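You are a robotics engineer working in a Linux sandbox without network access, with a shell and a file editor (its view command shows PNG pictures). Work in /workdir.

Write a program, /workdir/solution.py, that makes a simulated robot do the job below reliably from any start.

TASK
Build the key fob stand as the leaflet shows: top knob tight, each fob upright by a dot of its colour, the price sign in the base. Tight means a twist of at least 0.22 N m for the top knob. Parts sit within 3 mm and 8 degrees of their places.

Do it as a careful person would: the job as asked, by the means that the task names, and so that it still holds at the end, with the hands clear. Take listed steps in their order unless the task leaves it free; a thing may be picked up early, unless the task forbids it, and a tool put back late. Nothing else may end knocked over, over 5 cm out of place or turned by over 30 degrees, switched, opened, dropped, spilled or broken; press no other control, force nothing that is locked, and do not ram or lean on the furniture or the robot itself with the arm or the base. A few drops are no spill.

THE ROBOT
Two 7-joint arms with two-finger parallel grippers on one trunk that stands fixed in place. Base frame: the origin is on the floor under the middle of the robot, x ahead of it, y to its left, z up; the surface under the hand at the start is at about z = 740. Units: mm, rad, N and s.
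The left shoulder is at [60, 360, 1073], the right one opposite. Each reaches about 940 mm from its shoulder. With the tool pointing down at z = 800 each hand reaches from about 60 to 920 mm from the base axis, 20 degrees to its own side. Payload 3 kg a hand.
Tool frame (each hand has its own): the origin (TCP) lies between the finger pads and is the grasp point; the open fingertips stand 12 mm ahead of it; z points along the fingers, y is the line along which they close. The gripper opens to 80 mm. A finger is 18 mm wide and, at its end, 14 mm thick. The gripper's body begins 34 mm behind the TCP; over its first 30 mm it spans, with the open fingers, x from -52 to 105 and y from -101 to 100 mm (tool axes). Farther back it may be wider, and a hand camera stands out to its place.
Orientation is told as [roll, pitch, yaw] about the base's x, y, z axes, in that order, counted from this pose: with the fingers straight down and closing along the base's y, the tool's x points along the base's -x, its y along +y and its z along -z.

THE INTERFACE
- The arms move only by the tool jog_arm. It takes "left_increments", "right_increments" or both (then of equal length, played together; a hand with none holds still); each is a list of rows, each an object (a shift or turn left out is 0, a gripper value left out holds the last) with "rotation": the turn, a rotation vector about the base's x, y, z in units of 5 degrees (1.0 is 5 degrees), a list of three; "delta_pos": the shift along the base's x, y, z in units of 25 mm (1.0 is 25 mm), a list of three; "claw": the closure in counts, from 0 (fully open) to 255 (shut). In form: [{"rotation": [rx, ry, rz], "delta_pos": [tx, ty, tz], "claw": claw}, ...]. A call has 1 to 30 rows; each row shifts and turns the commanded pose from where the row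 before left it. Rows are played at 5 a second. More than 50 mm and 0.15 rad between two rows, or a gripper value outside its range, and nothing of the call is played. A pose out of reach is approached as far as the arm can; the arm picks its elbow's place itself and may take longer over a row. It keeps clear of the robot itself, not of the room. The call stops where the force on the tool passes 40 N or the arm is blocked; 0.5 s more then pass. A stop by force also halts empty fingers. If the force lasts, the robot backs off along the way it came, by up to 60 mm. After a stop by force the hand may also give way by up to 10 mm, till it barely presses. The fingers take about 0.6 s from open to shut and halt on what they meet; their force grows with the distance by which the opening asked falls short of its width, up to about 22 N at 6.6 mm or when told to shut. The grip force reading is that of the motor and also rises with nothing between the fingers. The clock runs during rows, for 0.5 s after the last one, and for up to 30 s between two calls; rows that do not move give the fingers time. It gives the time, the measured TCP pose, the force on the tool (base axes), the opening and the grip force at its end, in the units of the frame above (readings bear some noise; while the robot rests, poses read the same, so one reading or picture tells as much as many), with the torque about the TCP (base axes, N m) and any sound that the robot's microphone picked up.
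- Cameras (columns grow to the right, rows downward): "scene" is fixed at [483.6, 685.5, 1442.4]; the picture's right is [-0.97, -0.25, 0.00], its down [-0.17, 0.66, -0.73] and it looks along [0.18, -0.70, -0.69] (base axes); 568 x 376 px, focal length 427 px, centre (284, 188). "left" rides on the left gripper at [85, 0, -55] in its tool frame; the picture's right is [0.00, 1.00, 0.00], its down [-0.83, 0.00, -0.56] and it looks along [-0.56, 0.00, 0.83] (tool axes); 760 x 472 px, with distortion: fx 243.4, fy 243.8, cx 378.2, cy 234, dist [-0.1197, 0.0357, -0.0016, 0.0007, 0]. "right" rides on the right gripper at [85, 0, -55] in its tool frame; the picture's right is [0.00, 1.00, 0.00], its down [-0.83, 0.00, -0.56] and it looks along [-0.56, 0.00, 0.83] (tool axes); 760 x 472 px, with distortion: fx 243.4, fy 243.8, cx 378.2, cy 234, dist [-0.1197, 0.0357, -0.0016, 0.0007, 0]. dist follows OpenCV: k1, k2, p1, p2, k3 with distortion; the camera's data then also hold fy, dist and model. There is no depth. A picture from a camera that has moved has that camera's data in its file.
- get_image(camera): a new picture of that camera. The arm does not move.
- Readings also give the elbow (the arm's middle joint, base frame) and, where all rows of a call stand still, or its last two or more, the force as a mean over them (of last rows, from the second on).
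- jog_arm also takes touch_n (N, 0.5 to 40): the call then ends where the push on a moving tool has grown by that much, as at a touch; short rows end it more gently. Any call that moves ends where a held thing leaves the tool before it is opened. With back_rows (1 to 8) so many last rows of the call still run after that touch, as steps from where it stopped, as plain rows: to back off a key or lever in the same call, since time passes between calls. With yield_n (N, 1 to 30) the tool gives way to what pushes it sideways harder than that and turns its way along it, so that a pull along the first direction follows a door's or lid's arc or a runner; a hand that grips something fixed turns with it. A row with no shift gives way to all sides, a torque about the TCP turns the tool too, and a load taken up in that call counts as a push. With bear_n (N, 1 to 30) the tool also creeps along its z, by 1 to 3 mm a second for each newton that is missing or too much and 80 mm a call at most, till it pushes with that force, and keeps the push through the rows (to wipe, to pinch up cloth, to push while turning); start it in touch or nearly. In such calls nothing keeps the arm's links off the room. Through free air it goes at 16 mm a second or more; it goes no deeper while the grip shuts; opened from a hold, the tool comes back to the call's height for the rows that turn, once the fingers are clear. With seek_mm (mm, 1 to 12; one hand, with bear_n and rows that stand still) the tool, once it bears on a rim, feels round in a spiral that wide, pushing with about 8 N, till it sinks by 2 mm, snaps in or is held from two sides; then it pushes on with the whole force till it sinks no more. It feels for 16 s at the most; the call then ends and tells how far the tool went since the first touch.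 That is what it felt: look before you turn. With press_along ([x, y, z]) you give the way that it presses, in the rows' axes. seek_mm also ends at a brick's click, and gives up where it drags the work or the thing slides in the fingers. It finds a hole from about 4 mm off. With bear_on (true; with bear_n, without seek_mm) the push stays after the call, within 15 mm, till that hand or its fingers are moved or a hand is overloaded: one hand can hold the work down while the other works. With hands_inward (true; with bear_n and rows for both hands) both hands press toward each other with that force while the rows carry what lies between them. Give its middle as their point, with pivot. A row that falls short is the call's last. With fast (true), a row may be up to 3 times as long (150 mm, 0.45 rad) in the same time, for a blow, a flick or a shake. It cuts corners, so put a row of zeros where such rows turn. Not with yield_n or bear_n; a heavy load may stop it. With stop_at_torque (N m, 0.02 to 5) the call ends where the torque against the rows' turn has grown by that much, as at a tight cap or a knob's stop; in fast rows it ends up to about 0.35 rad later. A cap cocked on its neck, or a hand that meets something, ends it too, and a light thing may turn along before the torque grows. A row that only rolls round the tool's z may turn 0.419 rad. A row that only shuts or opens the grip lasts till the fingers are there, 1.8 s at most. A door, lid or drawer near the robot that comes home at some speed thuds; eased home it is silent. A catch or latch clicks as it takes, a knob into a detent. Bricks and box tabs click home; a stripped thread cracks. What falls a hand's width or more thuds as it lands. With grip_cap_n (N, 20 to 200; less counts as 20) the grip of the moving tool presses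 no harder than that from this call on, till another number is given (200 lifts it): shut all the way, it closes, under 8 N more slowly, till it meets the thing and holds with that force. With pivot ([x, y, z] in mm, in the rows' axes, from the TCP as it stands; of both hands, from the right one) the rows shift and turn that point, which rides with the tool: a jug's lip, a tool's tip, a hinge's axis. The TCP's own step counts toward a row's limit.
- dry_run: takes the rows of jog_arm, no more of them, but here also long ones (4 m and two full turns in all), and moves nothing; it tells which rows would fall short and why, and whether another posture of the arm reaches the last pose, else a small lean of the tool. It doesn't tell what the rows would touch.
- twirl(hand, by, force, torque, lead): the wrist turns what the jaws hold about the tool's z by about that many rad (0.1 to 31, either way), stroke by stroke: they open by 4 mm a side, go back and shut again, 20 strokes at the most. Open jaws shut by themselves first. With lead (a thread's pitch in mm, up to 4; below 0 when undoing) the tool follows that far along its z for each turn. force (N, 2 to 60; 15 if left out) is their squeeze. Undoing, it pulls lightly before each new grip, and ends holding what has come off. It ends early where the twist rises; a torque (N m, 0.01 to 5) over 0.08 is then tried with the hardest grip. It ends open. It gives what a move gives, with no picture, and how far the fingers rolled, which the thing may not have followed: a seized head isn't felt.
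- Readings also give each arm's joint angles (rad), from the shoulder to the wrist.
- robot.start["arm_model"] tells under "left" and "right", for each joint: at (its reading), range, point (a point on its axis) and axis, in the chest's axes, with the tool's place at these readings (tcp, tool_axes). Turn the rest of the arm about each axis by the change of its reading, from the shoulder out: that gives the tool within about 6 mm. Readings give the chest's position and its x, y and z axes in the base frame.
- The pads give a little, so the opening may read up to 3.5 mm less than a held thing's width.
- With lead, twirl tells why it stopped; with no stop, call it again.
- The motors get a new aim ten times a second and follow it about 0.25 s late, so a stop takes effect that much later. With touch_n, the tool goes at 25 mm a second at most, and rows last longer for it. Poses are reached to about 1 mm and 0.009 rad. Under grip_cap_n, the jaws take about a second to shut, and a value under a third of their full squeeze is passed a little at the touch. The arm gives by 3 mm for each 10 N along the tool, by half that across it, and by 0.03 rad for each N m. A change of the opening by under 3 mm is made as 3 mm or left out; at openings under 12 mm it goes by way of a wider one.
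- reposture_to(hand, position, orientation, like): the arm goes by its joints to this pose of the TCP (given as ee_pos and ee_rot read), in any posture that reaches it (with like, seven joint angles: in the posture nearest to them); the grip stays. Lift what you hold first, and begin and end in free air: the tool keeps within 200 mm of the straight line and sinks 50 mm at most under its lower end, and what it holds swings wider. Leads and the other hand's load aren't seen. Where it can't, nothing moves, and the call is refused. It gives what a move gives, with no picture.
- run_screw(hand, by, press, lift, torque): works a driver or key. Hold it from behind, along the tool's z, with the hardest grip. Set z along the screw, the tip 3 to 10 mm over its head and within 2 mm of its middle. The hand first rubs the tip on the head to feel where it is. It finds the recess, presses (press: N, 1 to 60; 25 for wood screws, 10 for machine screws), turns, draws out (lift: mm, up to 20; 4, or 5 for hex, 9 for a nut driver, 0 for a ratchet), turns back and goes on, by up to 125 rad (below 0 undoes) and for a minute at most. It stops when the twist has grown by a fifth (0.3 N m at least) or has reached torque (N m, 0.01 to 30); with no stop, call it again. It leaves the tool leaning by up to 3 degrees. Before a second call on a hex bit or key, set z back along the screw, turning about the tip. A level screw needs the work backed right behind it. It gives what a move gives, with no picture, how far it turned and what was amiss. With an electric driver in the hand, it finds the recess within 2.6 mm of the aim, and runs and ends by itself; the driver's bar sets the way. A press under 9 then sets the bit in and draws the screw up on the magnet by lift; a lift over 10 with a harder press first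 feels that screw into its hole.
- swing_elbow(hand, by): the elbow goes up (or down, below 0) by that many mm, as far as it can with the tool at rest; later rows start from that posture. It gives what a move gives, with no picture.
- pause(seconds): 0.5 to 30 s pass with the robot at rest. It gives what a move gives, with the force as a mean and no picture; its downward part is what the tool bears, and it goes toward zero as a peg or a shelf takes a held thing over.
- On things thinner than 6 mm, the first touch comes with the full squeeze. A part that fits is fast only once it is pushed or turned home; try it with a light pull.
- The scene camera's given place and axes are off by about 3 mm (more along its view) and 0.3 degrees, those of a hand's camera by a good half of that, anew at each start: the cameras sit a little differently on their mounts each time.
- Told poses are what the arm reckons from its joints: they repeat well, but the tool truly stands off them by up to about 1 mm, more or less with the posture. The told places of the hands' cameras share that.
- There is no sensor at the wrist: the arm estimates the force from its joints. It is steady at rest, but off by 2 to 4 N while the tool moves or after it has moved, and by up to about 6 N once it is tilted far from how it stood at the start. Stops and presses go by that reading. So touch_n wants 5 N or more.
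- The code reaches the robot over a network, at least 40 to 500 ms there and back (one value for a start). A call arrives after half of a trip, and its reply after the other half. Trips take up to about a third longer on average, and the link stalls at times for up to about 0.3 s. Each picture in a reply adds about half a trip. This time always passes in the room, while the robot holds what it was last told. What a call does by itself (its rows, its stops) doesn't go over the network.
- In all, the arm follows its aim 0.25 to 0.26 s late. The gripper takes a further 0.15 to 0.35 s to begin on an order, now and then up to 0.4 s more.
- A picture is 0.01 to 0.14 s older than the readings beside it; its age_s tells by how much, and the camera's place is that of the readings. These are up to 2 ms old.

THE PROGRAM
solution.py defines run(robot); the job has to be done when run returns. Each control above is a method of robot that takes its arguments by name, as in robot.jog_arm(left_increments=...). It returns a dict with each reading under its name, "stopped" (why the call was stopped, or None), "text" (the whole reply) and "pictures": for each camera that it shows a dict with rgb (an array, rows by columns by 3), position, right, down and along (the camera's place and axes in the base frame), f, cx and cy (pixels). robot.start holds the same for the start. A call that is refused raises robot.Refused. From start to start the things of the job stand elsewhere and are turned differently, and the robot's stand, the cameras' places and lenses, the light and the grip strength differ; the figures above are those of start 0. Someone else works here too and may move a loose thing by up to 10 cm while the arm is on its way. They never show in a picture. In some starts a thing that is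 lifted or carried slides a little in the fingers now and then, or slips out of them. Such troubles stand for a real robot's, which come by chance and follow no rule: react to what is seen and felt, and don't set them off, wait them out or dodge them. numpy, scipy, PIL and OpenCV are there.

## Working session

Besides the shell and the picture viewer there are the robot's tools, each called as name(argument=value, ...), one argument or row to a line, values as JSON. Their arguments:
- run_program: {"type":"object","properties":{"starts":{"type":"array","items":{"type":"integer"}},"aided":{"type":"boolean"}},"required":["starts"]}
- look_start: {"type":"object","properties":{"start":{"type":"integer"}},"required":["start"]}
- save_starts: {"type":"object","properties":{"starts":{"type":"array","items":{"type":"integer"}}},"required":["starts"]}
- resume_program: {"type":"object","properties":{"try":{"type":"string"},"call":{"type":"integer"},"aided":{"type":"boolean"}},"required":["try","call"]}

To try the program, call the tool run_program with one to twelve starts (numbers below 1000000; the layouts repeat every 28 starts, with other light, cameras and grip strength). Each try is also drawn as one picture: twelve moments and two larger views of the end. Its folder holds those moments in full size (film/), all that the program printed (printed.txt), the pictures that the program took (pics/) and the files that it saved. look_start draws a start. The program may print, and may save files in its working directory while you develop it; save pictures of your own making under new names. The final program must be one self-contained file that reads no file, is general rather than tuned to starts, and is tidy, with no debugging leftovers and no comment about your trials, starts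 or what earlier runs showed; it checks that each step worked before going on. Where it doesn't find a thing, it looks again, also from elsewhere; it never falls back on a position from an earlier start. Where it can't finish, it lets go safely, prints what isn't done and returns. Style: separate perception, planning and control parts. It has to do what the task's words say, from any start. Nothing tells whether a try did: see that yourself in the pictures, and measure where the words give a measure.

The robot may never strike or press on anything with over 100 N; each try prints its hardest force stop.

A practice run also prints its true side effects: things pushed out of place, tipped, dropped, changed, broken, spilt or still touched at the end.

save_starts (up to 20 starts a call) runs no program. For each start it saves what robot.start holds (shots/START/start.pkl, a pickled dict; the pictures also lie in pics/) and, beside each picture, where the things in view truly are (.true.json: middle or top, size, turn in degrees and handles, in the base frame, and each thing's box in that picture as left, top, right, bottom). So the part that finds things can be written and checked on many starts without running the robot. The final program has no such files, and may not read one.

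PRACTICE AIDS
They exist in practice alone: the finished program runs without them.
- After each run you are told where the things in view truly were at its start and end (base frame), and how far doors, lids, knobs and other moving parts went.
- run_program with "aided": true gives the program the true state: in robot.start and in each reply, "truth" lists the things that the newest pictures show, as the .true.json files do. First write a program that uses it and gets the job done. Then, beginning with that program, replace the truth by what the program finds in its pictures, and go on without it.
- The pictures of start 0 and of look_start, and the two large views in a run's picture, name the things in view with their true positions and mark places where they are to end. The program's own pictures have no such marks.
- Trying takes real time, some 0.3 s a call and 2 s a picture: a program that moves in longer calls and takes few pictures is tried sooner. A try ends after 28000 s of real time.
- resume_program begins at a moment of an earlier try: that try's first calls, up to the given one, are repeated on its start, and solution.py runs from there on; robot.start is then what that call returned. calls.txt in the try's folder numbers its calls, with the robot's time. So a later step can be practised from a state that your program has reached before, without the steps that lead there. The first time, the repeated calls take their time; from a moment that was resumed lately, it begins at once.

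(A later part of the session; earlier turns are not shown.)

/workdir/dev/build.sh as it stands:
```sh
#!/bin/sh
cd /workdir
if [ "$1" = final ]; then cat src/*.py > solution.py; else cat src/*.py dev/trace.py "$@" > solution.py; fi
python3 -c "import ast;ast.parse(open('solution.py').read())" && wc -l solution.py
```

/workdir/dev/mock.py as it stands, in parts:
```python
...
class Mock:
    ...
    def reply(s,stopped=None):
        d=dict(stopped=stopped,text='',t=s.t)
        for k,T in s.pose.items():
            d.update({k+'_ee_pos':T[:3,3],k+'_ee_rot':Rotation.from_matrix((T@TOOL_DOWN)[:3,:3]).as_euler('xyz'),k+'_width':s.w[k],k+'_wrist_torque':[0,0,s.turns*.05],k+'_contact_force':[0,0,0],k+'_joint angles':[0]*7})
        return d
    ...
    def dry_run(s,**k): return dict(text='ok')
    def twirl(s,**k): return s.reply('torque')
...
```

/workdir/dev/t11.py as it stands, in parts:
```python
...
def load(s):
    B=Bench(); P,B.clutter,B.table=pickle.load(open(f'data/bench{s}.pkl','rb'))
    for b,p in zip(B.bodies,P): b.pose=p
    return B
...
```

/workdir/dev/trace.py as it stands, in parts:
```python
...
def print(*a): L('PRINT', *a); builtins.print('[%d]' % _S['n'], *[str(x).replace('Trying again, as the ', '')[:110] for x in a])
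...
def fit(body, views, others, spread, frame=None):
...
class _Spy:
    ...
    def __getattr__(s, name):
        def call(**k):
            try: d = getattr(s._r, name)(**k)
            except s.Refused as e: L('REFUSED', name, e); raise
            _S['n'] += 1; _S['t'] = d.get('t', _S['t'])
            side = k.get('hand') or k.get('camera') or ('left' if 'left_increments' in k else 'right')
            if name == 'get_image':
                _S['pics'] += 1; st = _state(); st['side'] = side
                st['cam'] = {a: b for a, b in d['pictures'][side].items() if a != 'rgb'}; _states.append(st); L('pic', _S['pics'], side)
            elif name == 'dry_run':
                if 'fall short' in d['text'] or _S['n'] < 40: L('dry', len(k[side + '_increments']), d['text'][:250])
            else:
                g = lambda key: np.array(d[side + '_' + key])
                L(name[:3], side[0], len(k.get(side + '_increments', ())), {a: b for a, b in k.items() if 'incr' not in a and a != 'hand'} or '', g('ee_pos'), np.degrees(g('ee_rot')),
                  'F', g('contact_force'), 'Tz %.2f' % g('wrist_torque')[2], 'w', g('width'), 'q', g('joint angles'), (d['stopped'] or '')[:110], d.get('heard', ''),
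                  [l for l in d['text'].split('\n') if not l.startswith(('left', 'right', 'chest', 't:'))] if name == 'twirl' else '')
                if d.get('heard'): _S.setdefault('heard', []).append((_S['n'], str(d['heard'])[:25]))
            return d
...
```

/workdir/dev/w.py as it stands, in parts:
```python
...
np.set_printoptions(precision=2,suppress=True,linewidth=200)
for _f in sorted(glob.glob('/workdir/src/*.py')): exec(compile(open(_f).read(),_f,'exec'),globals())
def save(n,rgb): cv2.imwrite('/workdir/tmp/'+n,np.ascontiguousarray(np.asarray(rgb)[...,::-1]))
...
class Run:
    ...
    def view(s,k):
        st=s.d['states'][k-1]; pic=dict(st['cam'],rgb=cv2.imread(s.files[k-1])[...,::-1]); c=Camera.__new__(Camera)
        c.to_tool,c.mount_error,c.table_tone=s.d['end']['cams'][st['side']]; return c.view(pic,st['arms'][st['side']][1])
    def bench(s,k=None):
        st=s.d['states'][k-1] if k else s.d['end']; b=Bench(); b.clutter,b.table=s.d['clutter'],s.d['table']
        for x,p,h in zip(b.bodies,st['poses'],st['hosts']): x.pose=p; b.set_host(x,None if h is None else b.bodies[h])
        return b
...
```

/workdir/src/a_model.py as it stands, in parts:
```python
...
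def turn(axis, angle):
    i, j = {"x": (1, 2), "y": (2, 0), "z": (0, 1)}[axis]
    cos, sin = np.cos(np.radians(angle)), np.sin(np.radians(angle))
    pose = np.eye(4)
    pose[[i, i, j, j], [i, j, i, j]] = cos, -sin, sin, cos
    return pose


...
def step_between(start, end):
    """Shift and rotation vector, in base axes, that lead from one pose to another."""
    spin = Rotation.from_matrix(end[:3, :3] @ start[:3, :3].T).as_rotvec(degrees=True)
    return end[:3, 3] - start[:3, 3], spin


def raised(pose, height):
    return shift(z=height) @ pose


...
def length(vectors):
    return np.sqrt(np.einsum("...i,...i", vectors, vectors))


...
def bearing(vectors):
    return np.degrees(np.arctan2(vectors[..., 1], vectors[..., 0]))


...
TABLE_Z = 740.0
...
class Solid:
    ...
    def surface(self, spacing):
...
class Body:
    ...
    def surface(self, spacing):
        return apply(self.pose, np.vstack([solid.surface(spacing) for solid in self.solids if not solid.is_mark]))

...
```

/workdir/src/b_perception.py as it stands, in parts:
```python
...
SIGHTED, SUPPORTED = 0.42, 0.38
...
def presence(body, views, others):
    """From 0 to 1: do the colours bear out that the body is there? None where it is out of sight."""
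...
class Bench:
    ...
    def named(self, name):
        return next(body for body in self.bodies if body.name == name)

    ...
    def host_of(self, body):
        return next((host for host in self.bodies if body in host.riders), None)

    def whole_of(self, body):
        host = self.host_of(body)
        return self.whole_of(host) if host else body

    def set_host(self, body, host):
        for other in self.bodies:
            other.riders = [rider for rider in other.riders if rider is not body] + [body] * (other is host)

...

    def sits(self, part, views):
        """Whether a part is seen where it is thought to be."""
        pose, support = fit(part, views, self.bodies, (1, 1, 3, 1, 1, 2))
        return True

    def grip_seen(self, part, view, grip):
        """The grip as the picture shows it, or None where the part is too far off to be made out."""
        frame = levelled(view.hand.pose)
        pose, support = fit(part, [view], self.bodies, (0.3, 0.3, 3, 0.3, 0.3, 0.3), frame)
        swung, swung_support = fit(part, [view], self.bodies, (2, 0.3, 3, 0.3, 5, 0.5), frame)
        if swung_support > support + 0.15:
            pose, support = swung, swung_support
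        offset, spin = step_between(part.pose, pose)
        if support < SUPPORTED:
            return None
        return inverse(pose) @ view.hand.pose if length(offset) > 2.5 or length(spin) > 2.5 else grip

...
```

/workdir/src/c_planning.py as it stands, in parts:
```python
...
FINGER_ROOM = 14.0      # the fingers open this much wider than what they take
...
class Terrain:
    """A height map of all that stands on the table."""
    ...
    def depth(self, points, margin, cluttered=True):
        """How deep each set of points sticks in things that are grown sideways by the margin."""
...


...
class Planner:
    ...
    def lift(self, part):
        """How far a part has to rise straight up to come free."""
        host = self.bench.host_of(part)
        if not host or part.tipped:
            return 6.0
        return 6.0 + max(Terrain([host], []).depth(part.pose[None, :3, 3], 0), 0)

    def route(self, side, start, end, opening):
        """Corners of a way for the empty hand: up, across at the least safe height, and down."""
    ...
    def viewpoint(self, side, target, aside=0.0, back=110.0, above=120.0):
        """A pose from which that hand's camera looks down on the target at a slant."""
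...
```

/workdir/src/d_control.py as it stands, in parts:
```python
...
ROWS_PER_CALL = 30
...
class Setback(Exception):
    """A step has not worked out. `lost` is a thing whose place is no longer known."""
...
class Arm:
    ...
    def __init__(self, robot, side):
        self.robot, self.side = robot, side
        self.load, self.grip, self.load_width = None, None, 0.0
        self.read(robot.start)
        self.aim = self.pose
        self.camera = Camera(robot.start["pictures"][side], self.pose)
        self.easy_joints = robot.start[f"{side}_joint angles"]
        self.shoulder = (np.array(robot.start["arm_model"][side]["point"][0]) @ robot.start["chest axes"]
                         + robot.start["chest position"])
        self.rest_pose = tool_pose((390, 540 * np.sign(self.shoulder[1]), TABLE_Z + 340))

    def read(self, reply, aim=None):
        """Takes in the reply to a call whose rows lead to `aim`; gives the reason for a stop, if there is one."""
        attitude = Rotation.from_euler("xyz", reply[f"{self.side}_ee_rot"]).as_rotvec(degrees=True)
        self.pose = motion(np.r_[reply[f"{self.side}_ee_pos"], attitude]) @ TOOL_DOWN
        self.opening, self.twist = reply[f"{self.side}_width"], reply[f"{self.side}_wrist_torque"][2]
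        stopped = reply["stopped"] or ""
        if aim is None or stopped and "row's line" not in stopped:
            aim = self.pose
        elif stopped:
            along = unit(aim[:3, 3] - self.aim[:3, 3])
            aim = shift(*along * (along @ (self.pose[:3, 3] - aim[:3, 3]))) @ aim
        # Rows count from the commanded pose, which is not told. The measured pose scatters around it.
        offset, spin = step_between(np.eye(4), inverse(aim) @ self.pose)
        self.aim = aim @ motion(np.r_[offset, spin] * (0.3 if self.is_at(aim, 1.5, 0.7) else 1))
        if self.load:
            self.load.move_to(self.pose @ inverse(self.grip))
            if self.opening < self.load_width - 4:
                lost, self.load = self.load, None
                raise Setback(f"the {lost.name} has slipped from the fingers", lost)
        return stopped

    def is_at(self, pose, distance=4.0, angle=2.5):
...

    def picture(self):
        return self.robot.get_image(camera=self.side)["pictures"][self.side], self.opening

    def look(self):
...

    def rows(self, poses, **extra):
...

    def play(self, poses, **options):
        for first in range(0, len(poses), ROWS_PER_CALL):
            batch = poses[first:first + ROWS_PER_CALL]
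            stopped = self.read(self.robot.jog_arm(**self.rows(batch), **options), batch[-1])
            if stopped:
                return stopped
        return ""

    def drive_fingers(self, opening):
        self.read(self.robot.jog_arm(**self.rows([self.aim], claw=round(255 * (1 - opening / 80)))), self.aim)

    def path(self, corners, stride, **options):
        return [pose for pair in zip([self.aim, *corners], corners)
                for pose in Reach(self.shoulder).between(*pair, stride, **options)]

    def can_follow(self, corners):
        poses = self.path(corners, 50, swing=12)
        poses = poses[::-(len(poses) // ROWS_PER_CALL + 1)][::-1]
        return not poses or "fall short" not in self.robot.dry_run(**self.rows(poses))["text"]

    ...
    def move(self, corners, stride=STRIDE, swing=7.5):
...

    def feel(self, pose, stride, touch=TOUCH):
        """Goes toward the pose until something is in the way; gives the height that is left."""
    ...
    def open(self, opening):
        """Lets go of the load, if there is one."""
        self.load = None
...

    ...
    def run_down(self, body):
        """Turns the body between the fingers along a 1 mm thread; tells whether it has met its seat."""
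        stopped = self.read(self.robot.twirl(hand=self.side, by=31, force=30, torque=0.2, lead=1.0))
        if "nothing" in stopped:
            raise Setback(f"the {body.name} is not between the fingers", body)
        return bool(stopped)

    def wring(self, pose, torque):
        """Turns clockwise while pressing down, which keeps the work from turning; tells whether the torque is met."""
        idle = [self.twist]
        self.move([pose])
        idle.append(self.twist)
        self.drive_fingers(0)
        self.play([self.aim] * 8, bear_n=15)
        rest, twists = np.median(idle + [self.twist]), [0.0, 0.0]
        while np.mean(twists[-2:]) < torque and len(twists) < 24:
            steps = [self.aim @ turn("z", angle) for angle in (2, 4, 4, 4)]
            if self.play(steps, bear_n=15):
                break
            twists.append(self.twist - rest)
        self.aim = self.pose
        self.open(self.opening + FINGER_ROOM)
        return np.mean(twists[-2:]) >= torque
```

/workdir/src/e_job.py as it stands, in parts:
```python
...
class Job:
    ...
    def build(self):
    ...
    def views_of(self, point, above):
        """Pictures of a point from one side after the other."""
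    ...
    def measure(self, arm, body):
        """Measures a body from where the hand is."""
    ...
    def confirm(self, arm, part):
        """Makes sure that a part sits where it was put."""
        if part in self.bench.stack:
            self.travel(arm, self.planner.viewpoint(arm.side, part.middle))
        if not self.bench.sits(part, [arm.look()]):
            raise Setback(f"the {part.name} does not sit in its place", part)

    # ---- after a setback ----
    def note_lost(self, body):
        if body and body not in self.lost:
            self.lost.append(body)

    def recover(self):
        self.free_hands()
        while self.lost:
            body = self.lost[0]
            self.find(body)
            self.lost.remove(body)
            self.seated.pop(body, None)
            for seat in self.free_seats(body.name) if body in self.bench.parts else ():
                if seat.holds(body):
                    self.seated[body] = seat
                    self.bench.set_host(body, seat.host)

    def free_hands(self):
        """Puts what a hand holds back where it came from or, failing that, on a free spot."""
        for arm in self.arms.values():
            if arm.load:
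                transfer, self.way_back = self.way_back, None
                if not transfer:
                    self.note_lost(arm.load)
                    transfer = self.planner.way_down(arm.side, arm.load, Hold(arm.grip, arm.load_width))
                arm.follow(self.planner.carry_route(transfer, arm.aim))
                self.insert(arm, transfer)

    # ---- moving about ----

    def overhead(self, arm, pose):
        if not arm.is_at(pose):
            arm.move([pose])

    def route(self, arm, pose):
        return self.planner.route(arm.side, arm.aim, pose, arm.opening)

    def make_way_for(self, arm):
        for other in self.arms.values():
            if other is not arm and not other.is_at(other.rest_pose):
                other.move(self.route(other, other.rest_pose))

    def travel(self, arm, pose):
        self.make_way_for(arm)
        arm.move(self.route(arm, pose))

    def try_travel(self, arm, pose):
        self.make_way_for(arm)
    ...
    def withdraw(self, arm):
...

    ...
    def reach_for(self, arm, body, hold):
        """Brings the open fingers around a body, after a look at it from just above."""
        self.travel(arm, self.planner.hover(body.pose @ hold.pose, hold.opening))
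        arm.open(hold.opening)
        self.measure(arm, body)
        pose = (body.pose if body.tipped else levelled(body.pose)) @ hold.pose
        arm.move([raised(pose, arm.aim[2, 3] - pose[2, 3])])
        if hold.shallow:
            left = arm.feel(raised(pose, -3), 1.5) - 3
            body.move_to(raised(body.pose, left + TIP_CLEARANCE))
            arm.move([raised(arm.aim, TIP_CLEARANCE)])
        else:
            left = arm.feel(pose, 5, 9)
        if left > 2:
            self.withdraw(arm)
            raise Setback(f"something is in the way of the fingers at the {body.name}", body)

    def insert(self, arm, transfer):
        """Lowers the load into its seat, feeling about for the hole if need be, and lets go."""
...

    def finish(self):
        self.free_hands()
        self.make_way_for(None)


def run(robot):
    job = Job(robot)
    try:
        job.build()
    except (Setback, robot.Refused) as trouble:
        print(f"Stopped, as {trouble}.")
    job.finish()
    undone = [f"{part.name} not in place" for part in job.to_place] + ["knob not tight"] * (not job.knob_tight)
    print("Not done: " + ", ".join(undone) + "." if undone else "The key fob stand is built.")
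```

```bash
cd /workdir; cat > dev/t15.py <<'E'
exec(open('/workdir/dev/w.py').read())
for name,b,last in (('015_start48','orange sleeve',27),('017_start43','small tier',20),('019_start43','small tier',20),('012_start28','knob',27)):
    try:
        r=Run(name); out=[]
        for k in range(9,last+1):
            B=r.bench(k); p=presence(B.named(b),[r.view(k)],B.bodies); out.append('%d:%s'%(k,'-' if p is None else '%.1f'%p))
        print(name,*out)
    except Exception as e: print(name,e)
E
python3 dev/t15.py
```

```text
015_start48 9:- 10:- 11:0.8 12:0.8 13:- 14:0.8 15:0.7 16:0.8 17:- 18:- 19:0.8 20:- 21:0.8 22:0.8 23:0.7 24:- 25:0.8 26:0.8 27:0.0
017_start43 9:- 10:0.9 11:0.9 12:0.9 13:- 14:0.9 15:- 16:- 17:0.9 18:0.6 19:0.9 20:0.2
019_start43 9:- 10:0.9 11:0.9 12:0.9 13:- 14:- 15:- 16:- 17:0.8 18:0.6 19:0.9 20:1.0
012_start28 9:1.0 10:- 11:0.9 12:- 13:0.8 14:- 15:0.8 16:- 17:0.9 18:0.9 19:- 20:- 21:- 22:0.9 23:- 24:0.8 25:0.8 26:0.0 27:0.0
```

```bash
cd /workdir; cat > dev/ed.py <<'E'
import glob
def sub(old,new,count=1):
    hits=[f for f in sorted(glob.glob('/workdir/src/*.py')) if old in open(f).read()]
    assert len(hits)==1,(len(hits),old[:80])
    s=open(hits[0]).read(); assert count is None or s.count(old)==count,(s.count(old),old[:80])
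    open(hits[0],'w').write(s.replace(old,new))
def between(a,b,new):
    """replace from a up to (not including) b"""
    hits=[f for f in sorted(glob.glob('/workdir/src/*.py')) if a in open(f).read()]
    assert len(hits)==1,(len(hits),a)
    s=open(hits[0]).read(); assert s.count(a)==1,a; i=s.index(a); j=s.index(b,i+len(a)) if b else len(s)
    open(hits[0],'w').write(s[:i]+new+s[j:])
E
cat > tmp/e1.py <<'E'
exec(open('/workdir/dev/ed.py').read())
sub('''        self.opening, self.twist = reply[f"{self.side}_width"], reply[f"{self.side}_wrist_torque"][2]
''','''        self.opening, self.twist = reply[f"{self.side}_width"], reply[f"{self.side}_wrist_torque"][2]
        self.swivel = abs(np.degrees(reply[f"{self.side}_joint angles"][2]))
''')
sub('''    def picture(self):
        return self.robot.get_image(camera=self.side)["pictures"][self.side], self.opening
''','''    def call(self, control, **arguments):
        try:
            return getattr(self.robot, control)(**arguments)
        except self.robot.Refused as refusal:
            raise Setback(f"the robot refuses {control} ({refusal})") from refusal

    def picture(self):
        return self.call("get_image", camera=self.side)["pictures"][self.side], self.opening
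''')
between('''    def play(self, poses, **options):''','''    def path(self''','''    def play(self, poses, **options):
        """Sends a row for each pose; gives the reason for a stop, if there is one."""
        while poses:
            poses = self.path(poses[:1], 49, swing=8.4)[:-1] + poses
            batch, poses = poses[:ROWS_PER_CALL], poses[ROWS_PER_CALL:]
            stopped = self.read(self.call("jog_arm", **self.rows(batch), **options), batch[-1])
            if stopped or not self.is_at(batch[-1], 30, 10):
                return stopped or "out of reach"
        return ""

    def drive_fingers(self, opening):
        self.read(self.call("jog_arm", **self.rows([self.aim], claw=round(255 * (1 - opening / 80)))), self.aim)

    def unwind(self):
        """Brings the elbow, which creeps aside in the course of work, upright again at the rest pose."""
        self.read(self.call("reposture_to", hand=self.side, position=self.rest_pose[:3, 3].tolist(),
                            orientation=[0, 0, 0], like=list(self.easy_joints)))

''')
sub('self.robot.dry_run(**self.rows(poses))','self.call("dry_run", **self.rows(poses))')
sub('self.robot.twirl(hand=self.side,','self.call("twirl", hand=self.side,')
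between('''        rest, twists = np.median(idle''','''# ====''' if False else None,'''        rest, twists, met = np.median(idle + [self.twist]), [0.0] * 4, False
        while not met and len(twists) < 20:
            if self.play([self.aim @ turn("z", angle) for angle in (2, 4, 4, 4)], bear_n=15):
                break
            twists.append(self.twist - rest)
            # Weak fingers slide round before the full torque is reached, so a lasting smaller one counts too.
            met = np.mean(twists[-2:]) >= torque or np.mean(twists[-5:]) >= 0.7 * torque
        self.aim = self.pose
        self.open(opening)
        return met


''')
sub('''        idle = [self.twist]
''','''        idle, opening = [self.twist], self.opening
''')
between('''    def make_way_for(self, arm):''','''    def travel(''','''    def make_way_for(self, arm):
        """Sends the other arm to rest, and this one too if its elbow has crept far aside."""
        for other in sorted(self.arms.values(), key=lambda other: other is arm):
            if other is not arm or other.swivel > 55:
                if not other.is_at(other.rest_pose):
                    other.move(self.route(other, other.rest_pose))
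                if other.swivel > 22:
                    other.unwind()

''')
sub('''        if body and body not in self.lost:
            self.lost.append(body)
''','''        for one in (self.bench.whole_of(body), body) if body else ():
            if one not in self.lost:
                self.lost.append(one)
''')
sub('''                    self.bench.set_host(body, seat.host)

''','''                    self.bench.set_host(body, seat.host)
        self.knob_tight &= self.bench.knob in self.seated

''')
sub('''            if arm.load:
                transfer, self.way_back''','''            if arm.load in self.bench.parts:
                transfer, self.way_back''')
sub('''                self.insert(arm, transfer)

    # ---- moving''','''                self.insert(arm, transfer)
        self.lower_loads()

    def lower_loads(self):
        """Sets what a hand holds straight down on whatever is under it."""
        for arm in self.arms.values():
            if arm.load:
                self.note_lost(arm.load)
                arm.feel(raised(arm.aim, TABLE_Z - 4 - arm.load.surface(8)[:, 2].min()), 4, 14)
                arm.open(min(arm.opening + FINGER_ROOM, 80))
                self.withdraw(arm)

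    # ---- moving''')
between('''    def finish(self):''','''    undone =''','''    def finish(self):
        """Lets go of everything and takes the hands clear."""
        for step in (self.free_hands, self.lower_loads, lambda: self.make_way_for(None)):
            try:
                step()
            except Setback as setback:
                print(f"On the way out, {setback}.")


def run(robot):
    job = Job(robot)
    try:
        job.build()
    except Setback as setback:
        print(f"Stopped, as {setback}.")
    job.finish()
''')
between('''    def sits(self''','''    def grip_seen''','''    def sits(self, part, view):
        """Whether a part is seen where it is thought to be; by its colour, if it shows no edges there."""
        pose, support = fit(part, [view], self.bodies, (1, 1, 3, 1, 1, 2))
        if not support:
            return (presence(part, [view], self.bodies) or 0) > 0.6
        offset, spin = step_between(part.pose, pose)
        return support >= SUPPORTED and length(offset) < 5.5 and length(spin) < 7

    def missing(self, view):
        """The loose parts that the picture shows to be gone from their places."""
        shares = {part: presence(part, [view], self.bodies) for part in self.parts if not self.host_of(part)}
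        return [part for part, share in shares.items() if share is not None and share < 0.1]

''')
between('''        if part in self.bench.stack:
            self.travel(arm, self.planner.viewpoint(arm.side, part.middle))''','''            raise Setback(f"the {part.name} does not sit''','''        if part in self.bench.stack:
            self.travel(arm, self.planner.viewpoint(arm.side, part.middle))
        views = itertools.chain([arm.look()], itertools.islice(self.views_of(part.middle, 120), 2))
        if not any(self.bench.sits(part, view) for view in views):
''')
sub('''        self.measure(arm, body)
        pose = (body.pose''','''        for gone in self.bench.missing(self.measure(arm, body)):
            raise Setback(f"the {gone.name} has been moved", gone)
        pose = (body.pose''')
sub('''        if not host or part.tipped:
            return 6.0
        return 6.0 + max(Terrain([host], []).depth(part.pose[None, :3, 3], 0), 0)''','''        return 6.0 + (max(Terrain([host], []).depth(part.pose[None, :3, 3], 3), 0) if host else 0.0)''')
E
python3 tmp/e1.py && dev/build.sh; tail -8 tmp/mockA.txt
```

```text
2118 solution.py
10 148s slips 0 relays 1 stand 6 hits [] []
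11 134s slips 0 relays 0 stand 3 hits [] []
12 128s slips 0 relays 0 stand 1 hits [] []
13 138s slips 0 relays 0 stand 2 hits [] []
14 119s slips 0 relays 0 stand 2 hits [] []
15 128s slips 0 relays 0 stand 1 hits [] []
16 125s slips 0 relays 0 stand 2 hits [] []
17 132s slips 0 relays 0 stand 3 hits [] []
```

```bash
cd /workdir; cat > tmp/e1.py <<'E'
exec(open('/workdir/dev/ed.py').read())
sub('''        self.easy_joints = robot.start[f"{side}_joint angles"]
''','')
sub('''        self.read(self.call("reposture_to", hand=self.side, position=self.rest_pose[:3, 3].tolist(),
                            orientation=[0, 0, 0], like=list(self.easy_joints)))''','''        position = self.rest_pose[:3, 3]
        slew = -float(np.radians(bearing(position - self.shoulder)))
        self.read(self.call("reposture_to", hand=self.side, position=position.tolist(), orientation=[0, 0, 0],
                            like=[slew, -0.6, 0, 2.6, 0, 1.1, slew]))''')
E
python3 tmp/e1.py && dev/build.sh; (nohup sh -c 'python3 dev/mock.py 0:10 0.2 > tmp/mockB.txt 2>&1' >/dev/null 2>&1 &)
```

```text
2119 solution.py
```

run_program(
  starts=[47,43,29,52],
)

```text
start 47: the program ran to its end; ended at 1292 s after 535 calls; force stops 0; side effects: none; picture: runs/020_start47/film.png
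truly, at the start (base frame, mm): stand base middle [639.0, -68.0, 847.0], turned -106.0 degrees; short sleeve middle [600.0, -184.0, 750.0], turned -147.0 degrees; long sleeve middle [603.0, 133.0, 767.0], turned -50.0 degrees; orange sleeve middle [591.0, 208.0, 762.0], turned 178.0 degrees; large tier middle [798.0, 200.0, 755.0], turned 99.0 degrees; small tier middle [761.0, -454.0, 755.0], turned 56.0 degrees; red key fob middle [500.0, -224.0, 778.0], turned -103.0 degrees; blue key fob middle [487.0, -284.0, 778.0], turned -103.0 degrees; red key fob middle [539.0, -233.0, 778.0], turned -103.0 degrees; blue key fob middle [526.0, -293.0, 778.0], turned -103.0 degrees; red key fob middle [578.0, -242.0, 778.0], turned -103.0 degrees; blue key fob middle [565.0, -302.0, 778.0], turned -103.0 degrees; red key fob middle [617.0, -251.0, 778.0], turned -103.0 degrees; blue key fob middle [604.0, -311.0, 778.0], turned -103.0 degrees; green key fob middle [473.0, -345.0, 778.0], turned -103.0 degrees; green key fob middle [512.0, -354.0, 778.0], turned -103.0 degrees
truly, at the end (base frame, mm): stand base middle [688.0, -79.0, 847.0], turned 45.0 degrees; long sleeve middle [667.0, -57.0, 841.0], turned 104.0 degrees; orange sleeve middle [667.0, -58.0, 920.0], turned -32.0 degrees; large tier middle [668.0, -58.0, 799.0], turned -136.0 degrees; small tier middle [667.0, -57.0, 883.0], turned -135.0 degrees; red key fob middle [613.0, -111.0, 822.0], turned -45.0 degrees; blue key fob middle [666.0, -134.0, 822.0], turned -1.0 degrees; red key fob middle [722.0, -5.0, 822.0], turned -44.0 degrees; blue key fob middle [744.0, -58.0, 822.0], turned -91.0 degrees; red key fob middle [721.0, -112.0, 822.0], turned 44.0 degrees; blue key fob middle [668.0, 18.0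, 822.0], turned 0.0 degrees; red key fob middle [615.0, -4.0, 822.0], turned 44.0 degrees; blue key fob middle [591.0, -57.0, 822.0], turned 89.0 degrees; green key fob middle [696.0, -86.0, 906.0], turned 44.0 degrees; green key fob middle [695.0, -29.0, 906.0], turned 135.0 degrees; green key fob middle [639.0, -29.0, 906.0], turned 44.0 degrees
[55] large tier has slipped from the fingers.
[224] red fob is not where it was.
[242] red fob is not where it was.
[506] holder is not where it was.
[535] The key fob stand is built.
calls 535 pics 93 sim 1291.4 real 1509 heard [38, 89]

start 43: the program ran to its end; ended at 1357 s after 606 calls; force stops 0; side effects: none; picture: runs/020_start43/film.png
truly, at the start (base frame, mm): stand base middle [735.0, 83.0, 847.0], turned 32.0 degrees; short sleeve middle [564.0, 134.0, 750.0], turned -26.0 degrees; long sleeve middle [543.0, 352.0, 767.0], turned 96.0 degrees; orange sleeve middle [808.0, 249.0, 762.0], turned -84.0 degrees; large tier middle [729.0, 429.0, 755.0], turned 160.0 degrees; small tier middle [915.0, -172.0, 755.0], turned 161.0 degrees; red key fob middle [563.0, -74.0, 778.0], turned -90.0 degrees; blue key fob middle [563.0, -136.0, 778.0], turned -90.0 degrees; red key fob middle [603.0, -74.0, 778.0], turned -90.0 degrees; blue key fob middle [603.0, -136.0, 778.0], turned -90.0 degrees; red key fob middle [643.0, -74.0, 778.0], turned -90.0 degrees; blue key fob middle [643.0, -136.0, 778.0], turned -90.0 degrees; red key fob middle [683.0, -74.0, 778.0], turned -90.0 degrees; blue key fob middle [683.0, -136.0, 778.0], turned -90.0 degrees; green key fob middle [564.0, -198.0, 778.0], turned -90.0 degrees; green key fob middle [604.0, -198.0, 778.0], turned -90.0 degrees
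truly, at the end (base frame, mm): stand base middle [623.0, 119.0, 847.0], turned -73.0 degrees; long sleeve middle [652.0, 128.0, 841.0], turned -3.0 degrees; orange sleeve middle [652.0, 128.0, 920.0], turned 167.0 degrees; large tier middle [652.0, 128.0, 799.0], turned 17.0 degrees; small tier middle [652.0, 128.0, 883.0], turned 17.0 degrees; red key fob middle [725.0, 150.0, 822.0], turned 107.0 degrees; blue key fob middle [688.0, 195.0, 822.0], turned 152.0 degrees; red key fob middle [630.0, 201.0, 822.0], turned -163.0 degrees; blue key fob middle [585.0, 165.0, 822.0], turned 62.0 degrees; red key fob middle [674.0, 55.0, 822.0], turned -164.0 degrees; blue key fob middle [616.0, 61.0, 822.0], turned 152.0 degrees; red key fob middle [579.0, 106.0, 822.0], turned -73.0 degrees; blue key fob middle [718.0, 91.0, 822.0], turned 61.0 degrees; green key fob middle [640.0, 166.0, 906.0], turned -163.0 degrees; green key fob middle [613.0, 116.0, 906.0], turned -74.0 degrees; green key fob middle [690.0, 140.0, 906.0], turned 107.0 degrees
[300] blue fob is not where it was.
[390] blue fob does not go into its place.
[391] blue fob has slipped from the fingers.
[606] The key fob stand is built.
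calls 606 pics 84 sim 1356.6 real 1686 heard [38, 65]

start 29: the program ran to its end; ended at 1517 s after 841 calls; force stops 0; side effects: none; picture: runs/020_start29/film.png
truly, at the start (base frame, mm): stand base middle [718.0, 57.0, 847.0], turned -85.0 degrees; short sleeve middle [518.0, 119.0, 750.0], turned -52.0 degrees; long sleeve middle [507.0, 262.0, 767.0], turned -116.0 degrees; orange sleeve middle [574.0, 364.0, 762.0], turned 0.0 degrees; large tier middle [734.0, 283.0, 755.0], turned 105.0 degrees; small tier middle [776.0, -113.0, 755.0], turned -68.0 degrees; red key fob middle [564.0, -150.0, 778.0], turned -82.0 degrees; blue key fob middle [573.0, -212.0, 778.0], turned -82.0 degrees; red key fob middle [604.0, -145.0, 778.0], turned -82.0 degrees; blue key fob middle [612.0, -206.0, 778.0], turned -82.0 degrees; red key fob middle [643.0, -139.0, 778.0], turned -82.0 degrees; blue key fob middle [652.0, -200.0, 778.0], turned -82.0 degrees; red key fob middle [683.0, -133.0, 778.0], turned -82.0 degrees; blue key fob middle [692.0, -195.0, 778.0], turned -82.0 degrees; green key fob middle [581.0, -273.0, 778.0], turned -82.0 degrees; green key fob middle [621.0, -267.0, 778.0], turned -82.0 degrees
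truly, at the end (base frame, mm): stand base middle [672.0, 84.0, 847.0], turned -145.0 degrees; long sleeve middle [689.0, 60.0, 841.0], turned -171.0 degrees; orange sleeve middle [689.0, 60.0, 920.0], turned -56.0 degrees; large tier middle [689.0, 60.0, 799.0], turned 35.0 degrees; small tier middle [689.0, 60.0, 883.0], turned -145.0 degrees; red key fob middle [752.0, 103.0, 822.0], turned 125.0 degrees; blue key fob middle [627.0, 304.0, 743.0], turned 162.0 degrees; red key fob middle [627.0, 16.0, 822.0], turned 125.0 degrees; blue key fob middle [612.0, -206.0, 778.0], turned -82.0 degrees; red key fob middle [646.0, 122.0, 822.0], turned 35.0 degrees; blue key fob middle [652.0, -200.0, 778.0], turned -82.0 degrees; red key fob middle [732.0, -3.0, 822.0], turned -146.0 degrees; blue key fob middle [692.0, -195.0, 778.0], turned -82.0 degrees; green key fob middle [581.0, -273.0, 778.0], turned -82.0 degrees; green key fob middle [621.0, -267.0, 778.0], turned -82.0 degrees; green key fob middle [661.0, -262.0, 778.0], turned -82.0 degrees
[122] knob is not where it was.
[273] blue fob has slipped from the fingers.
[315] Trying again, as something is in the way of the fingers at the blue fob.
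[355] Trying again, as something is in the way of the fingers at the blue fob.
[395] Trying again, as something is in the way of the fingers at the blue fob.
[435] Trying again, as something is in the way of the fingers at the blue fob.
[476] Trying again, as something is in the way of the fingers at the blue fob.
[516] Trying again, as something is in the way of the fingers at the blue fob.
[557] Trying again, as something is in the way of the fingers at the blue fob.
[597] Trying again, as something is in the way of the fingers at the blue fob.
[638] Trying again, as something is in the way of the fingers at the blue fob.
[678] Trying again, as something is in the way of the fingers at the blue fob.
[718] Trying again, as something is in the way of the fingers at the blue fob.
[758] Trying again, as something is in the way of the fingers at the blue fob.
[798] Trying again, as something is in the way of the fingers at the blue fob.
[838] Trying again, as something is in the way of the fingers at the blue fob.
[838] Stopped, as the work does not get on.
[841] Not done: blue fob not in place, blue fob not in place, blue fob not in place, blue fob not in place, green fo
calls 841 pics 132 sim 1517.2 real 1481 heard [37, 57]

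start 52: the program ran to its end; ended at 1348 s after 549 calls; force stops 0; side effects: none; picture: runs/020_start52/film.png
truly, at the start (base frame, mm): stand base middle [777.0, 188.0, 847.0], turned -87.0 degrees; short sleeve middle [625.0, 301.0, 750.0], turned -37.0 degrees; long sleeve middle [828.0, 301.0, 767.0], turned -92.0 degrees; orange sleeve middle [612.0, 228.0, 762.0], turned 55.0 degrees; large tier middle [791.0, 461.0, 755.0], turned -62.0 degrees; small tier middle [875.0, 33.0, 755.0], turned -76.0 degrees; red key fob middle [651.0, 5.0, 778.0], turned -86.0 degrees; blue key fob middle [655.0, -57.0, 778.0], turned -86.0 degrees; red key fob middle [691.0, 8.0, 778.0], turned -86.0 degrees; blue key fob middle [695.0, -54.0, 778.0], turned -86.0 degrees; red key fob middle [731.0, 11.0, 778.0], turned -86.0 degrees; blue key fob middle [735.0, -51.0, 778.0], turned -86.0 degrees; red key fob middle [771.0, 13.0, 778.0], turned -86.0 degrees; blue key fob middle [775.0, -49.0, 778.0], turned -86.0 degrees; green key fob middle [659.0, -118.0, 778.0], turned -86.0 degrees; green key fob middle [699.0, -116.0, 778.0], turned -86.0 degrees
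truly, at the end (base frame, mm): stand base middle [719.0, 179.0, 847.0], turned 5.0 degrees; long sleeve middle [716.0, 209.0, 841.0], turned 18.0 degrees; orange sleeve middle [717.0, 209.0, 920.0], turned 148.0 degrees; large tier middle [716.0, 209.0, 799.0], turned 4.0 degrees; small tier middle [717.0, 209.0, 883.0], turned -85.0 degrees; red key fob middle [641.0, 203.0, 822.0], turned -86.0 degrees; blue key fob middle [668.0, 151.0, 822.0], turned -41.0 degrees; red key fob middle [723.0, 134.0, 822.0], turned -175.0 degrees; blue key fob middle [766.0, 267.0, 822.0], turned 139.0 degrees; red key fob middle [792.0, 215.0, 822.0], turned 95.0 degrees; blue key fob middle [774.0, 160.0, 822.0], turned 49.0 degrees; red key fob middle [710.0, 285.0, 822.0], turned -176.0 degrees; blue key fob middle [659.0, 259.0, 822.0], turned -131.0 degrees; green key fob middle [757.0, 213.0, 906.0], turned 95.0 degrees; green key fob middle [713.0, 249.0, 906.0], turned -174.0 degrees; green key fob middle [720.0, 169.0, 906.0], turned 5.0 degrees
[205] red fob has slipped from the fingers.
[549] The key fob stand is built.
calls 549 pics 84 sim 1348.0 real 1692 heard [37, 58]
```

View /workdir/runs/020_start52/film.png

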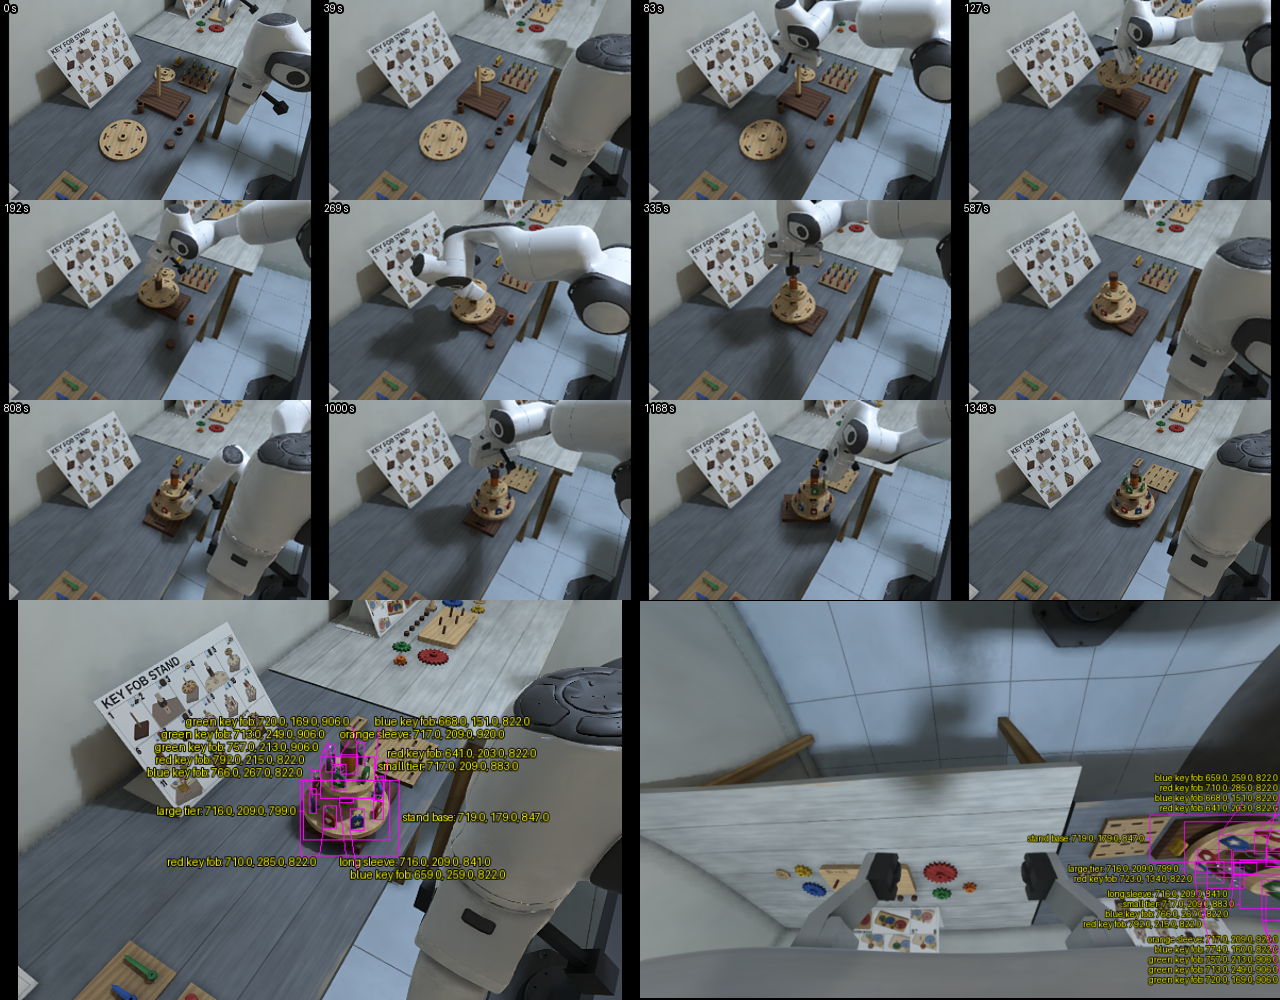

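```bash
cd /workdir; tail -7 tmp/mockA.txt; cat tmp/mockB.txt | cut -c1-400; W=260 dev/lg 020_start29 271 316; W=160 dev/lg 020_start29 310 315 a
```

```text
17 132s slips 0 relays 0 stand 3 hits [] []
18 180s slips 0 relays 0 stand 5 hits [] []
19 147s slips 0 relays 0 stand 2 hits [] []
20 144s slips 0 relays 0 stand 3 hits [] []
21 113s slips 0 relays 0 stand 1 hits [] ['Trying again, as no arm can take the orange sleeve to its place.', 'Stopped, as the work does not get on.', 'Not done: orange sleeve not in place, knob not in place, red fob not i']
22 129s slips 0 relays 0 stand 1 hits [] []
23 137s slips 0 relays 0 stand 2 hits [] []
0 617s slips 3 relays 1 stand 1 hits [(37, 'long sleeve')] ['Trying again, as no arm can take the red fob to its place.', 'Stopped, as the work does not get on.', 'Not done: red fob not in place.']
1 180s slips 5 relays 1 stand 3 hits [] []
2 388s slips 4 relays 1 stand 3 hits [(361, 'sign')] ['Trying again, as no arm can take the sign to its place.', 'Stopped, as the work does not get on.', 'Not done: sign not in place.']
3 190s slips 5 relays 1 stand 4 hits [(338, 'knob')] []
4 123s slips 2 relays 0 stand 0 hits [] ['Trying again, as no arm can take the orange sleeve to its place.', 'Stopped, as the work does not get on.', 'Not done: orange sleeve not in place, knob not in place, red fob not i']
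5 237s slips 5 relays 3 stand 6 hits [(251, 'knob')] []
6 204s slips 2 relays 2 stand 4 hits [] []
273 jog l 30 [680.5 275.8 798.6] [-2.7 -21.9 -83.] F [-1. -0.3 -0.7] Tz 0.05 w 0.0 STOP 28  the held thing left the tool; the commanded pose is now the measured one 
273 PRINT Trying again, as the blue fob has slipped from the fingers.
273 > find blue fob
274 rep r 0 {'position': [390.0, -540.0, 1080.0], 'orientation': [0, 0, 0], 'like': [0.49946814118392113, -0.6, 0, 2.6, 0, 1.1, 0.49946814118392113]} [390.1 -539.9 1080.2] [-0.2 0.2 -0.2] F [1.7 0.1 1.7] Tz -0.18 w 42.2 
276 rep l 0 {'position': [390.0, 540.0, 1080.0], 'orientation': [0, 0, 0], 'like': [-0.49948014396085944, -0.6, 0, 2.6, 0, 1.1, -0.49948014396085944]} [390.1 540. 1080.8] [0.1 0.1 0.] F [-0.5 -2.7 -0.9] Tz -0.03 w 0.0 
278 rep r 0 {'position': [390.0, -540.0, 1080.0], 'orientation': [0, 0, 0], 'like': [0.49946814118392113, -0.6, 0, 2.6, 0, 1.1, 0.49946814118392113]} [390.1 -539.8 1080.2] [-0.2 0.2 -0.2] F [0.6 0.7 2.1] Tz -0.04 w 42.2 
282 rep r 0 {'position': [390.0, -540.0, 1080.0], 'orientation': [0, 0, 0], 'like': [0.49946814118392113, -0.6, 0, 2.6, 0, 1.1, 0.49946814118392113]} [390.1 -539.8 1080.2] [-0.2 0.2 -0.2] F [0.6 0.3 2.1] Tz 0.03 w 42.2 
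284 rep r 0 {'position': [390.0, -540.0, 1080.0], 'orientation': [0, 0, 0], 'like': [0.49946814118392113, -0.6, 0, 2.6, 0, 1.1, 0.49946814118392113]} [390.1 -539.8 1080.2] [-0.2 0.2 -0.2] F [0.4 0.4 1.9] Tz 0.04 w 42.2 
286 search blue fob pic 50 2 True [626.6 304. 743.5] z [0.3, 0.95, 0.0] xz -1.00 None
287 rep r 0 {'position': [390.0, -540.0, 1080.0], 'orientation': [0, 0, 0], 'like': [0.49946814118392113, -0.6, 0, 2.6, 0, 1.1, 0.49946814118392113]} [390.1 -539.8 1080.2] [-0.2 0.2 -0.2] F [0.9 0.1 1.2] Tz 0.00 w 42.2 
289 rep r 0 {'position': [390.0, -540.0, 1080.0], 'orientation': [0, 0, 0], 'like': [0.49946814118392113, -0.6, 0, 2.6, 0, 1.1, 0.49946814118392113]} [390.1 -539.8 1080.2] [-0.2 0.2 -0.2] F [0.9 0.3 1.3] Tz 0.02 w 42.2 
292 rep r 0 {'position': [390.0, -540.0, 1080.0], 'orientation': [0, 0, 0], 'like': [0.49946814118392113, -0.6, 0, 2.6, 0, 1.1, 0.49946814118392113]} [390.1 -539.8 1080.2] [-0.2 0.2 -0.2] F [1.2 1.3 2.3] Tz 0.00 w 42.2 
294 rep r 0 {'position': [390.0, -540.0, 1080.0], 'orientation': [0, 0, 0], 'like': [0.49946814118392113, -0.6, 0, 2.6, 0, 1.1, 0.49946814118392113]} [390.1 -539.8 1080.2] [-0.2 0.2 -0.2] F [1.3 1.4 2.4] Tz -0.01 w 42.2 
297 rep r 0 {'position': [390.0, -540.0, 1080.0], 'orientation': [0, 0, 0], 'like': [0.49946814118392113, -0.6, 0, 2.6, 0, 1.1, 0.49946814118392113]} [390.1 -539.9 1080.2] [-0.2 0.2 -0.2] F [1.1 1.1 1.5] Tz 0.03 w 42.2 
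299 rep r 0 {'position': [390.0, -540.0, 1080.0], 'orientation': [0, 0, 0], 'like': [0.49946814118392113, -0.6, 0, 2.6, 0, 1.1, 0.49946814118392113]} [390.1 -539.9 1080.2] [-0.2 0.2 -0.2] F [1.1 1.1 1.5] Tz 0.04 w 42.2 
301 search blue fob pic 53 3 True [626.9 303.9 743.5] z [0.31, 0.95, 0.0] xz -1.00 None
302 rep r 0 {'position': [390.0, -540.0, 1080.0], 'orientation': [0, 0, 0], 'like': [0.49946814118392113, -0.6, 0, 2.6, 0, 1.1, 0.49946814118392113]} [390.1 -539.8 1080.2] [-0.2 0.2 -0.2] F [0.6 1.4 1.3] Tz -0.01 w 42.2 
304 = choose -> T(left blue fob c7.2 pick[625.7 300.1 755.3 0. 45. 72.] place[704. 146.3 817.5 0. -45. -100.3] drop0)H([-11.8 0. 30.] z[0.7 0. -0.7] w28+14 shallow)
305 rep r 0 {'position': [390.0, -540.0, 1080.0], 'orientation': [0, 0, 0], 'like': [0.49946814118392113, -0.6, 0, 2.6, 0, 1.1, 0.49946814118392113]} [390.1 -539.8 1080.2] [-0.2 0.2 -0.2] F [0.6 1.5 1.3] Tz 0.00 w 42.2 
309 fit refine blue fob pic 54 [616.8 271.7 740.9 -178.7 90. -106.1] d [0.4 0.1 -2.55 -0.01 0. 0.55] sup 0.86 pres 0.99
311 jog l 21 {t6.0} [625.4 300.1 755.] [0.1 44.8 72.8] F [-1.4 -1.2 1.6] Tz 0.24 w 41.7 STOP 20  touch
313 jog l 5 {t6.0} [625.5 299.9 755.1] [0.1 44.8 72.8] F [-1.6 -1.3 2.2] Tz 0.23 w 41.7 STOP 4  touch
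313 = feel [625.8 300.3 749.8 0 45. 72.6] -> 5.31
315 PRINT Trying again, as something is in the way of the fingers at the blue fob.
315 > find blue fob
316 rep r 0 {'position': [390.0, -540.0, 1080.0], 'orientation': [0, 0, 0], 'like': [0.49946814118392113, -0.6, 0, 2.6, 0, 1.1, 0.49946814118392113]} [390.1 -539.8 1080.2] [-0.2 0.2 -0.2] F [0.6 0.2 2.9] Tz -0.08 w 42.2 
310 jog l 1 [625.9 299.8 780.1] [0.2 44.8 72.9] F [-1. -1.9 1.6] Tz 0.10 w 41.7 
311 jog l 21 {t6.0} [625.4 300.1 755.] [0.1 44.8 72.8] F [-1.4 -1.2 1.6] Tz 0.24 w 41.7 STOP 20  touch
312 jog l 1 [625.7 300.1 757.3] [0.1 44.8 72.9] F [-1.7 -1.3 0.9] Tz 0.18 w 41.7 
313 jog l 5 {t6.0} [625.5 299.9 755.1] [0.1 44.8 72.8] F [-1.6 -1.3 2.2] Tz 0.23 w 41.7 STOP 4  touch
313 = feel [625.8 300.3 749.8 0 45. 72.6] -> 5.31
314 jog l 1 [625.5 299.9 755.1] [0.1 44.8 72.9] F [-1.4 -1.3 1.8] Tz 0.24 w 41.7 
315 jog l 5 [625.4 299.7 780.1] [0.1 44.8 72.9] F [-0.2 -0.9 -1.] Tz -0.02 w 41.7 
315 PRINT Trying again, as something is in the way of the fingers at the blue fob.
315 > find blue fob
```

```bash
cd /workdir; sed -i "s/if 'incr' not in a and a != 'hand'}/if 'incr' not in a and a not in ('hand', 'position', 'orientation', 'like')}/" dev/trace.py; sed -i "s/s\/.touch_n.: \/t\//s\/.touch_n.: \/t\/; s\/.'\"'\"'position[^}]*.\/\//" dev/lg; for s in 29 47 52; do grep -B1 " rep " runs/020_start$s/log.txt | grep -o "\(rep\|jog\) [lr].* q \[[^]]*\]" | sed -E 's/(rep|jog) ([lr]) .* q /\1 \2 /' | uniq -c | head -8; done; W=230 dev/lg 020_start52 204 250 | grep -v " rep "
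```

```text
      1 jog l [-2.5  0.9  2.2  2.5 -0.7  1.4  0.1]
      1 rep l [-0.4 -0.5 -0.   2.6 -0.   1.1 -0.5]
      1 jog r [ 0.5 -0.9 -0.9  2.5 -0.7  1.3  0.1]
      1 rep r [ 0.2 -0.7 -0.6  2.6 -0.4  1.2 -0.2]
      1 jog l [-0.   0.6  0.6  1.5 -0.4  1.1 -1.1]
      1 rep r [ 0.2 -0.7 -0.6  2.6 -0.4  1.2 -0.2]
      1 jog r [ 0.1 -0.7 -0.6  2.6 -0.4  1.2 -0.2]
      3 rep r [ 0.1 -0.6 -0.6  2.6 -0.4  1.2 -0.2]
      1 rep l [-0.4 -0.5 -0.   2.6 -0.   1.1 -0.5]
      1 jog l [-0.  -0.6 -0.4  2.6 -0.3  1.1 -0.3]
      1 rep l [-0.4 -0.5 -0.   2.6 -0.   1.1 -0.5]
      1 jog l [ 0.2 -0.7 -0.6  2.6 -0.4  1.2 -0.1]
      1 rep l [-0.5 -0.5 -0.   2.6 -0.   1.1 -0.5]
      1 jog l [-2.6  0.9  2.2  2.5 -0.7  1.4  0.1]
      1 rep l [-0.4 -0.5 -0.   2.6 -0.   1.1 -0.5]
      1 jog l [-2.6  0.9  2.2  2.5 -0.7  1.4  0.1]
      1 jog l [-2.6  0.9  2.2  2.5 -0.7  1.4  0.1]
      1 rep l [-0.4 -0.5 -0.   2.6 -0.   1.1 -0.5]
      1 jog l [-1.1 -0.6  0.5  2.6  0.3  1.2 -0.8]
      1 rep l [-0.4 -0.5 -0.   2.6 -0.   1.1 -0.5]
      1 jog l [-2.5  1.   2.2  2.5 -0.8  1.4  0.2]
      1 rep l [-0.5 -0.5 -0.   2.6 -0.   1.1 -0.5]
      1 jog r [-2.6  0.9  2.2  2.5 -0.7  1.4  0.1]
      2 rep r [ 0.2 -0.7 -0.6  2.6 -0.4  1.2 -0.2]
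205 jog l 15 [665. 155.6 805.9] [-0.1 -23.8 3.] F [0.8 -0.9 -0.9] Tz 0.23 w 0.0 STOP 9  the held thing left the tool; the commanded pose is now the measured one 
205 PRINT Trying again, as the red fob has slipped from the fingers.
205 > find red fob
212 search red fob pic 38 2 True [640.4 130. 743.5] z [-0.76, 0.65, 0.0] xz 1.00 None
221 search red fob pic 41 3 True [640.7 130.4 743.5] z [-0.75, 0.66, 0.0] xz -1.00 None
221 = choose -> None
225 = choose -> T(right red fob c18.2 pick[640.7 130.4 752.5 0. 0. 49.] place[650. 110. 752.5 0. 0. -170.] drop0)H([-9. 0. 34.] z[1. 0 -0.] w68+14 shallow) relay
227 fit refine red fob pic 42 [667.4 109.3 741.6 129.1 89.9 -91.9] d [1.1 1.23 -1.95 -0.12 0. 0.04] sup 0.88 pres 0.95
229 jog r 20 {t6.0} [641.2 132. 751.9] [0. 0.1 49.] F [1.9 0.7 2.7] Tz 0.02 w 80.1 STOP 20  touch
231 jog r 5 {t6.0} [641. 131.9 751.6] [0. 0.1 49.] F [0.8 -0.7 1.2] Tz 0.14 w 80.1 STOP 5  touch
231 = feel [641.8 131.6 747.5 -0.1 0.1 49.] -> 4.09
237 = feel [650.2 110. 749. 0. -0.1 -170.] -> 2.80
244 = choose -> T(left red fob c8.6 pick[649.3 113.9 755.3 0 45. -80.] place[687. 265.8 817.5 0. -45. 2.3] drop0)H([-11.8 0. 30.] z[0.7 0. -0.7] w28+14 shallow)
248 fit refine red fob pic 43 [645.5 143.4 740.8 -176.8 90. 103.6] d [1.45 -0.07 -2.67 0.04 0.01 0.37] sup 0.88 pres 0.83
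250 jog l 21 {t6.0} [651.1 114.4 754.3] [0. 45.1 -79.7] F [-1.4 -0.1 2.4] Tz 0.12 w 42.0 STOP 21  touch
```

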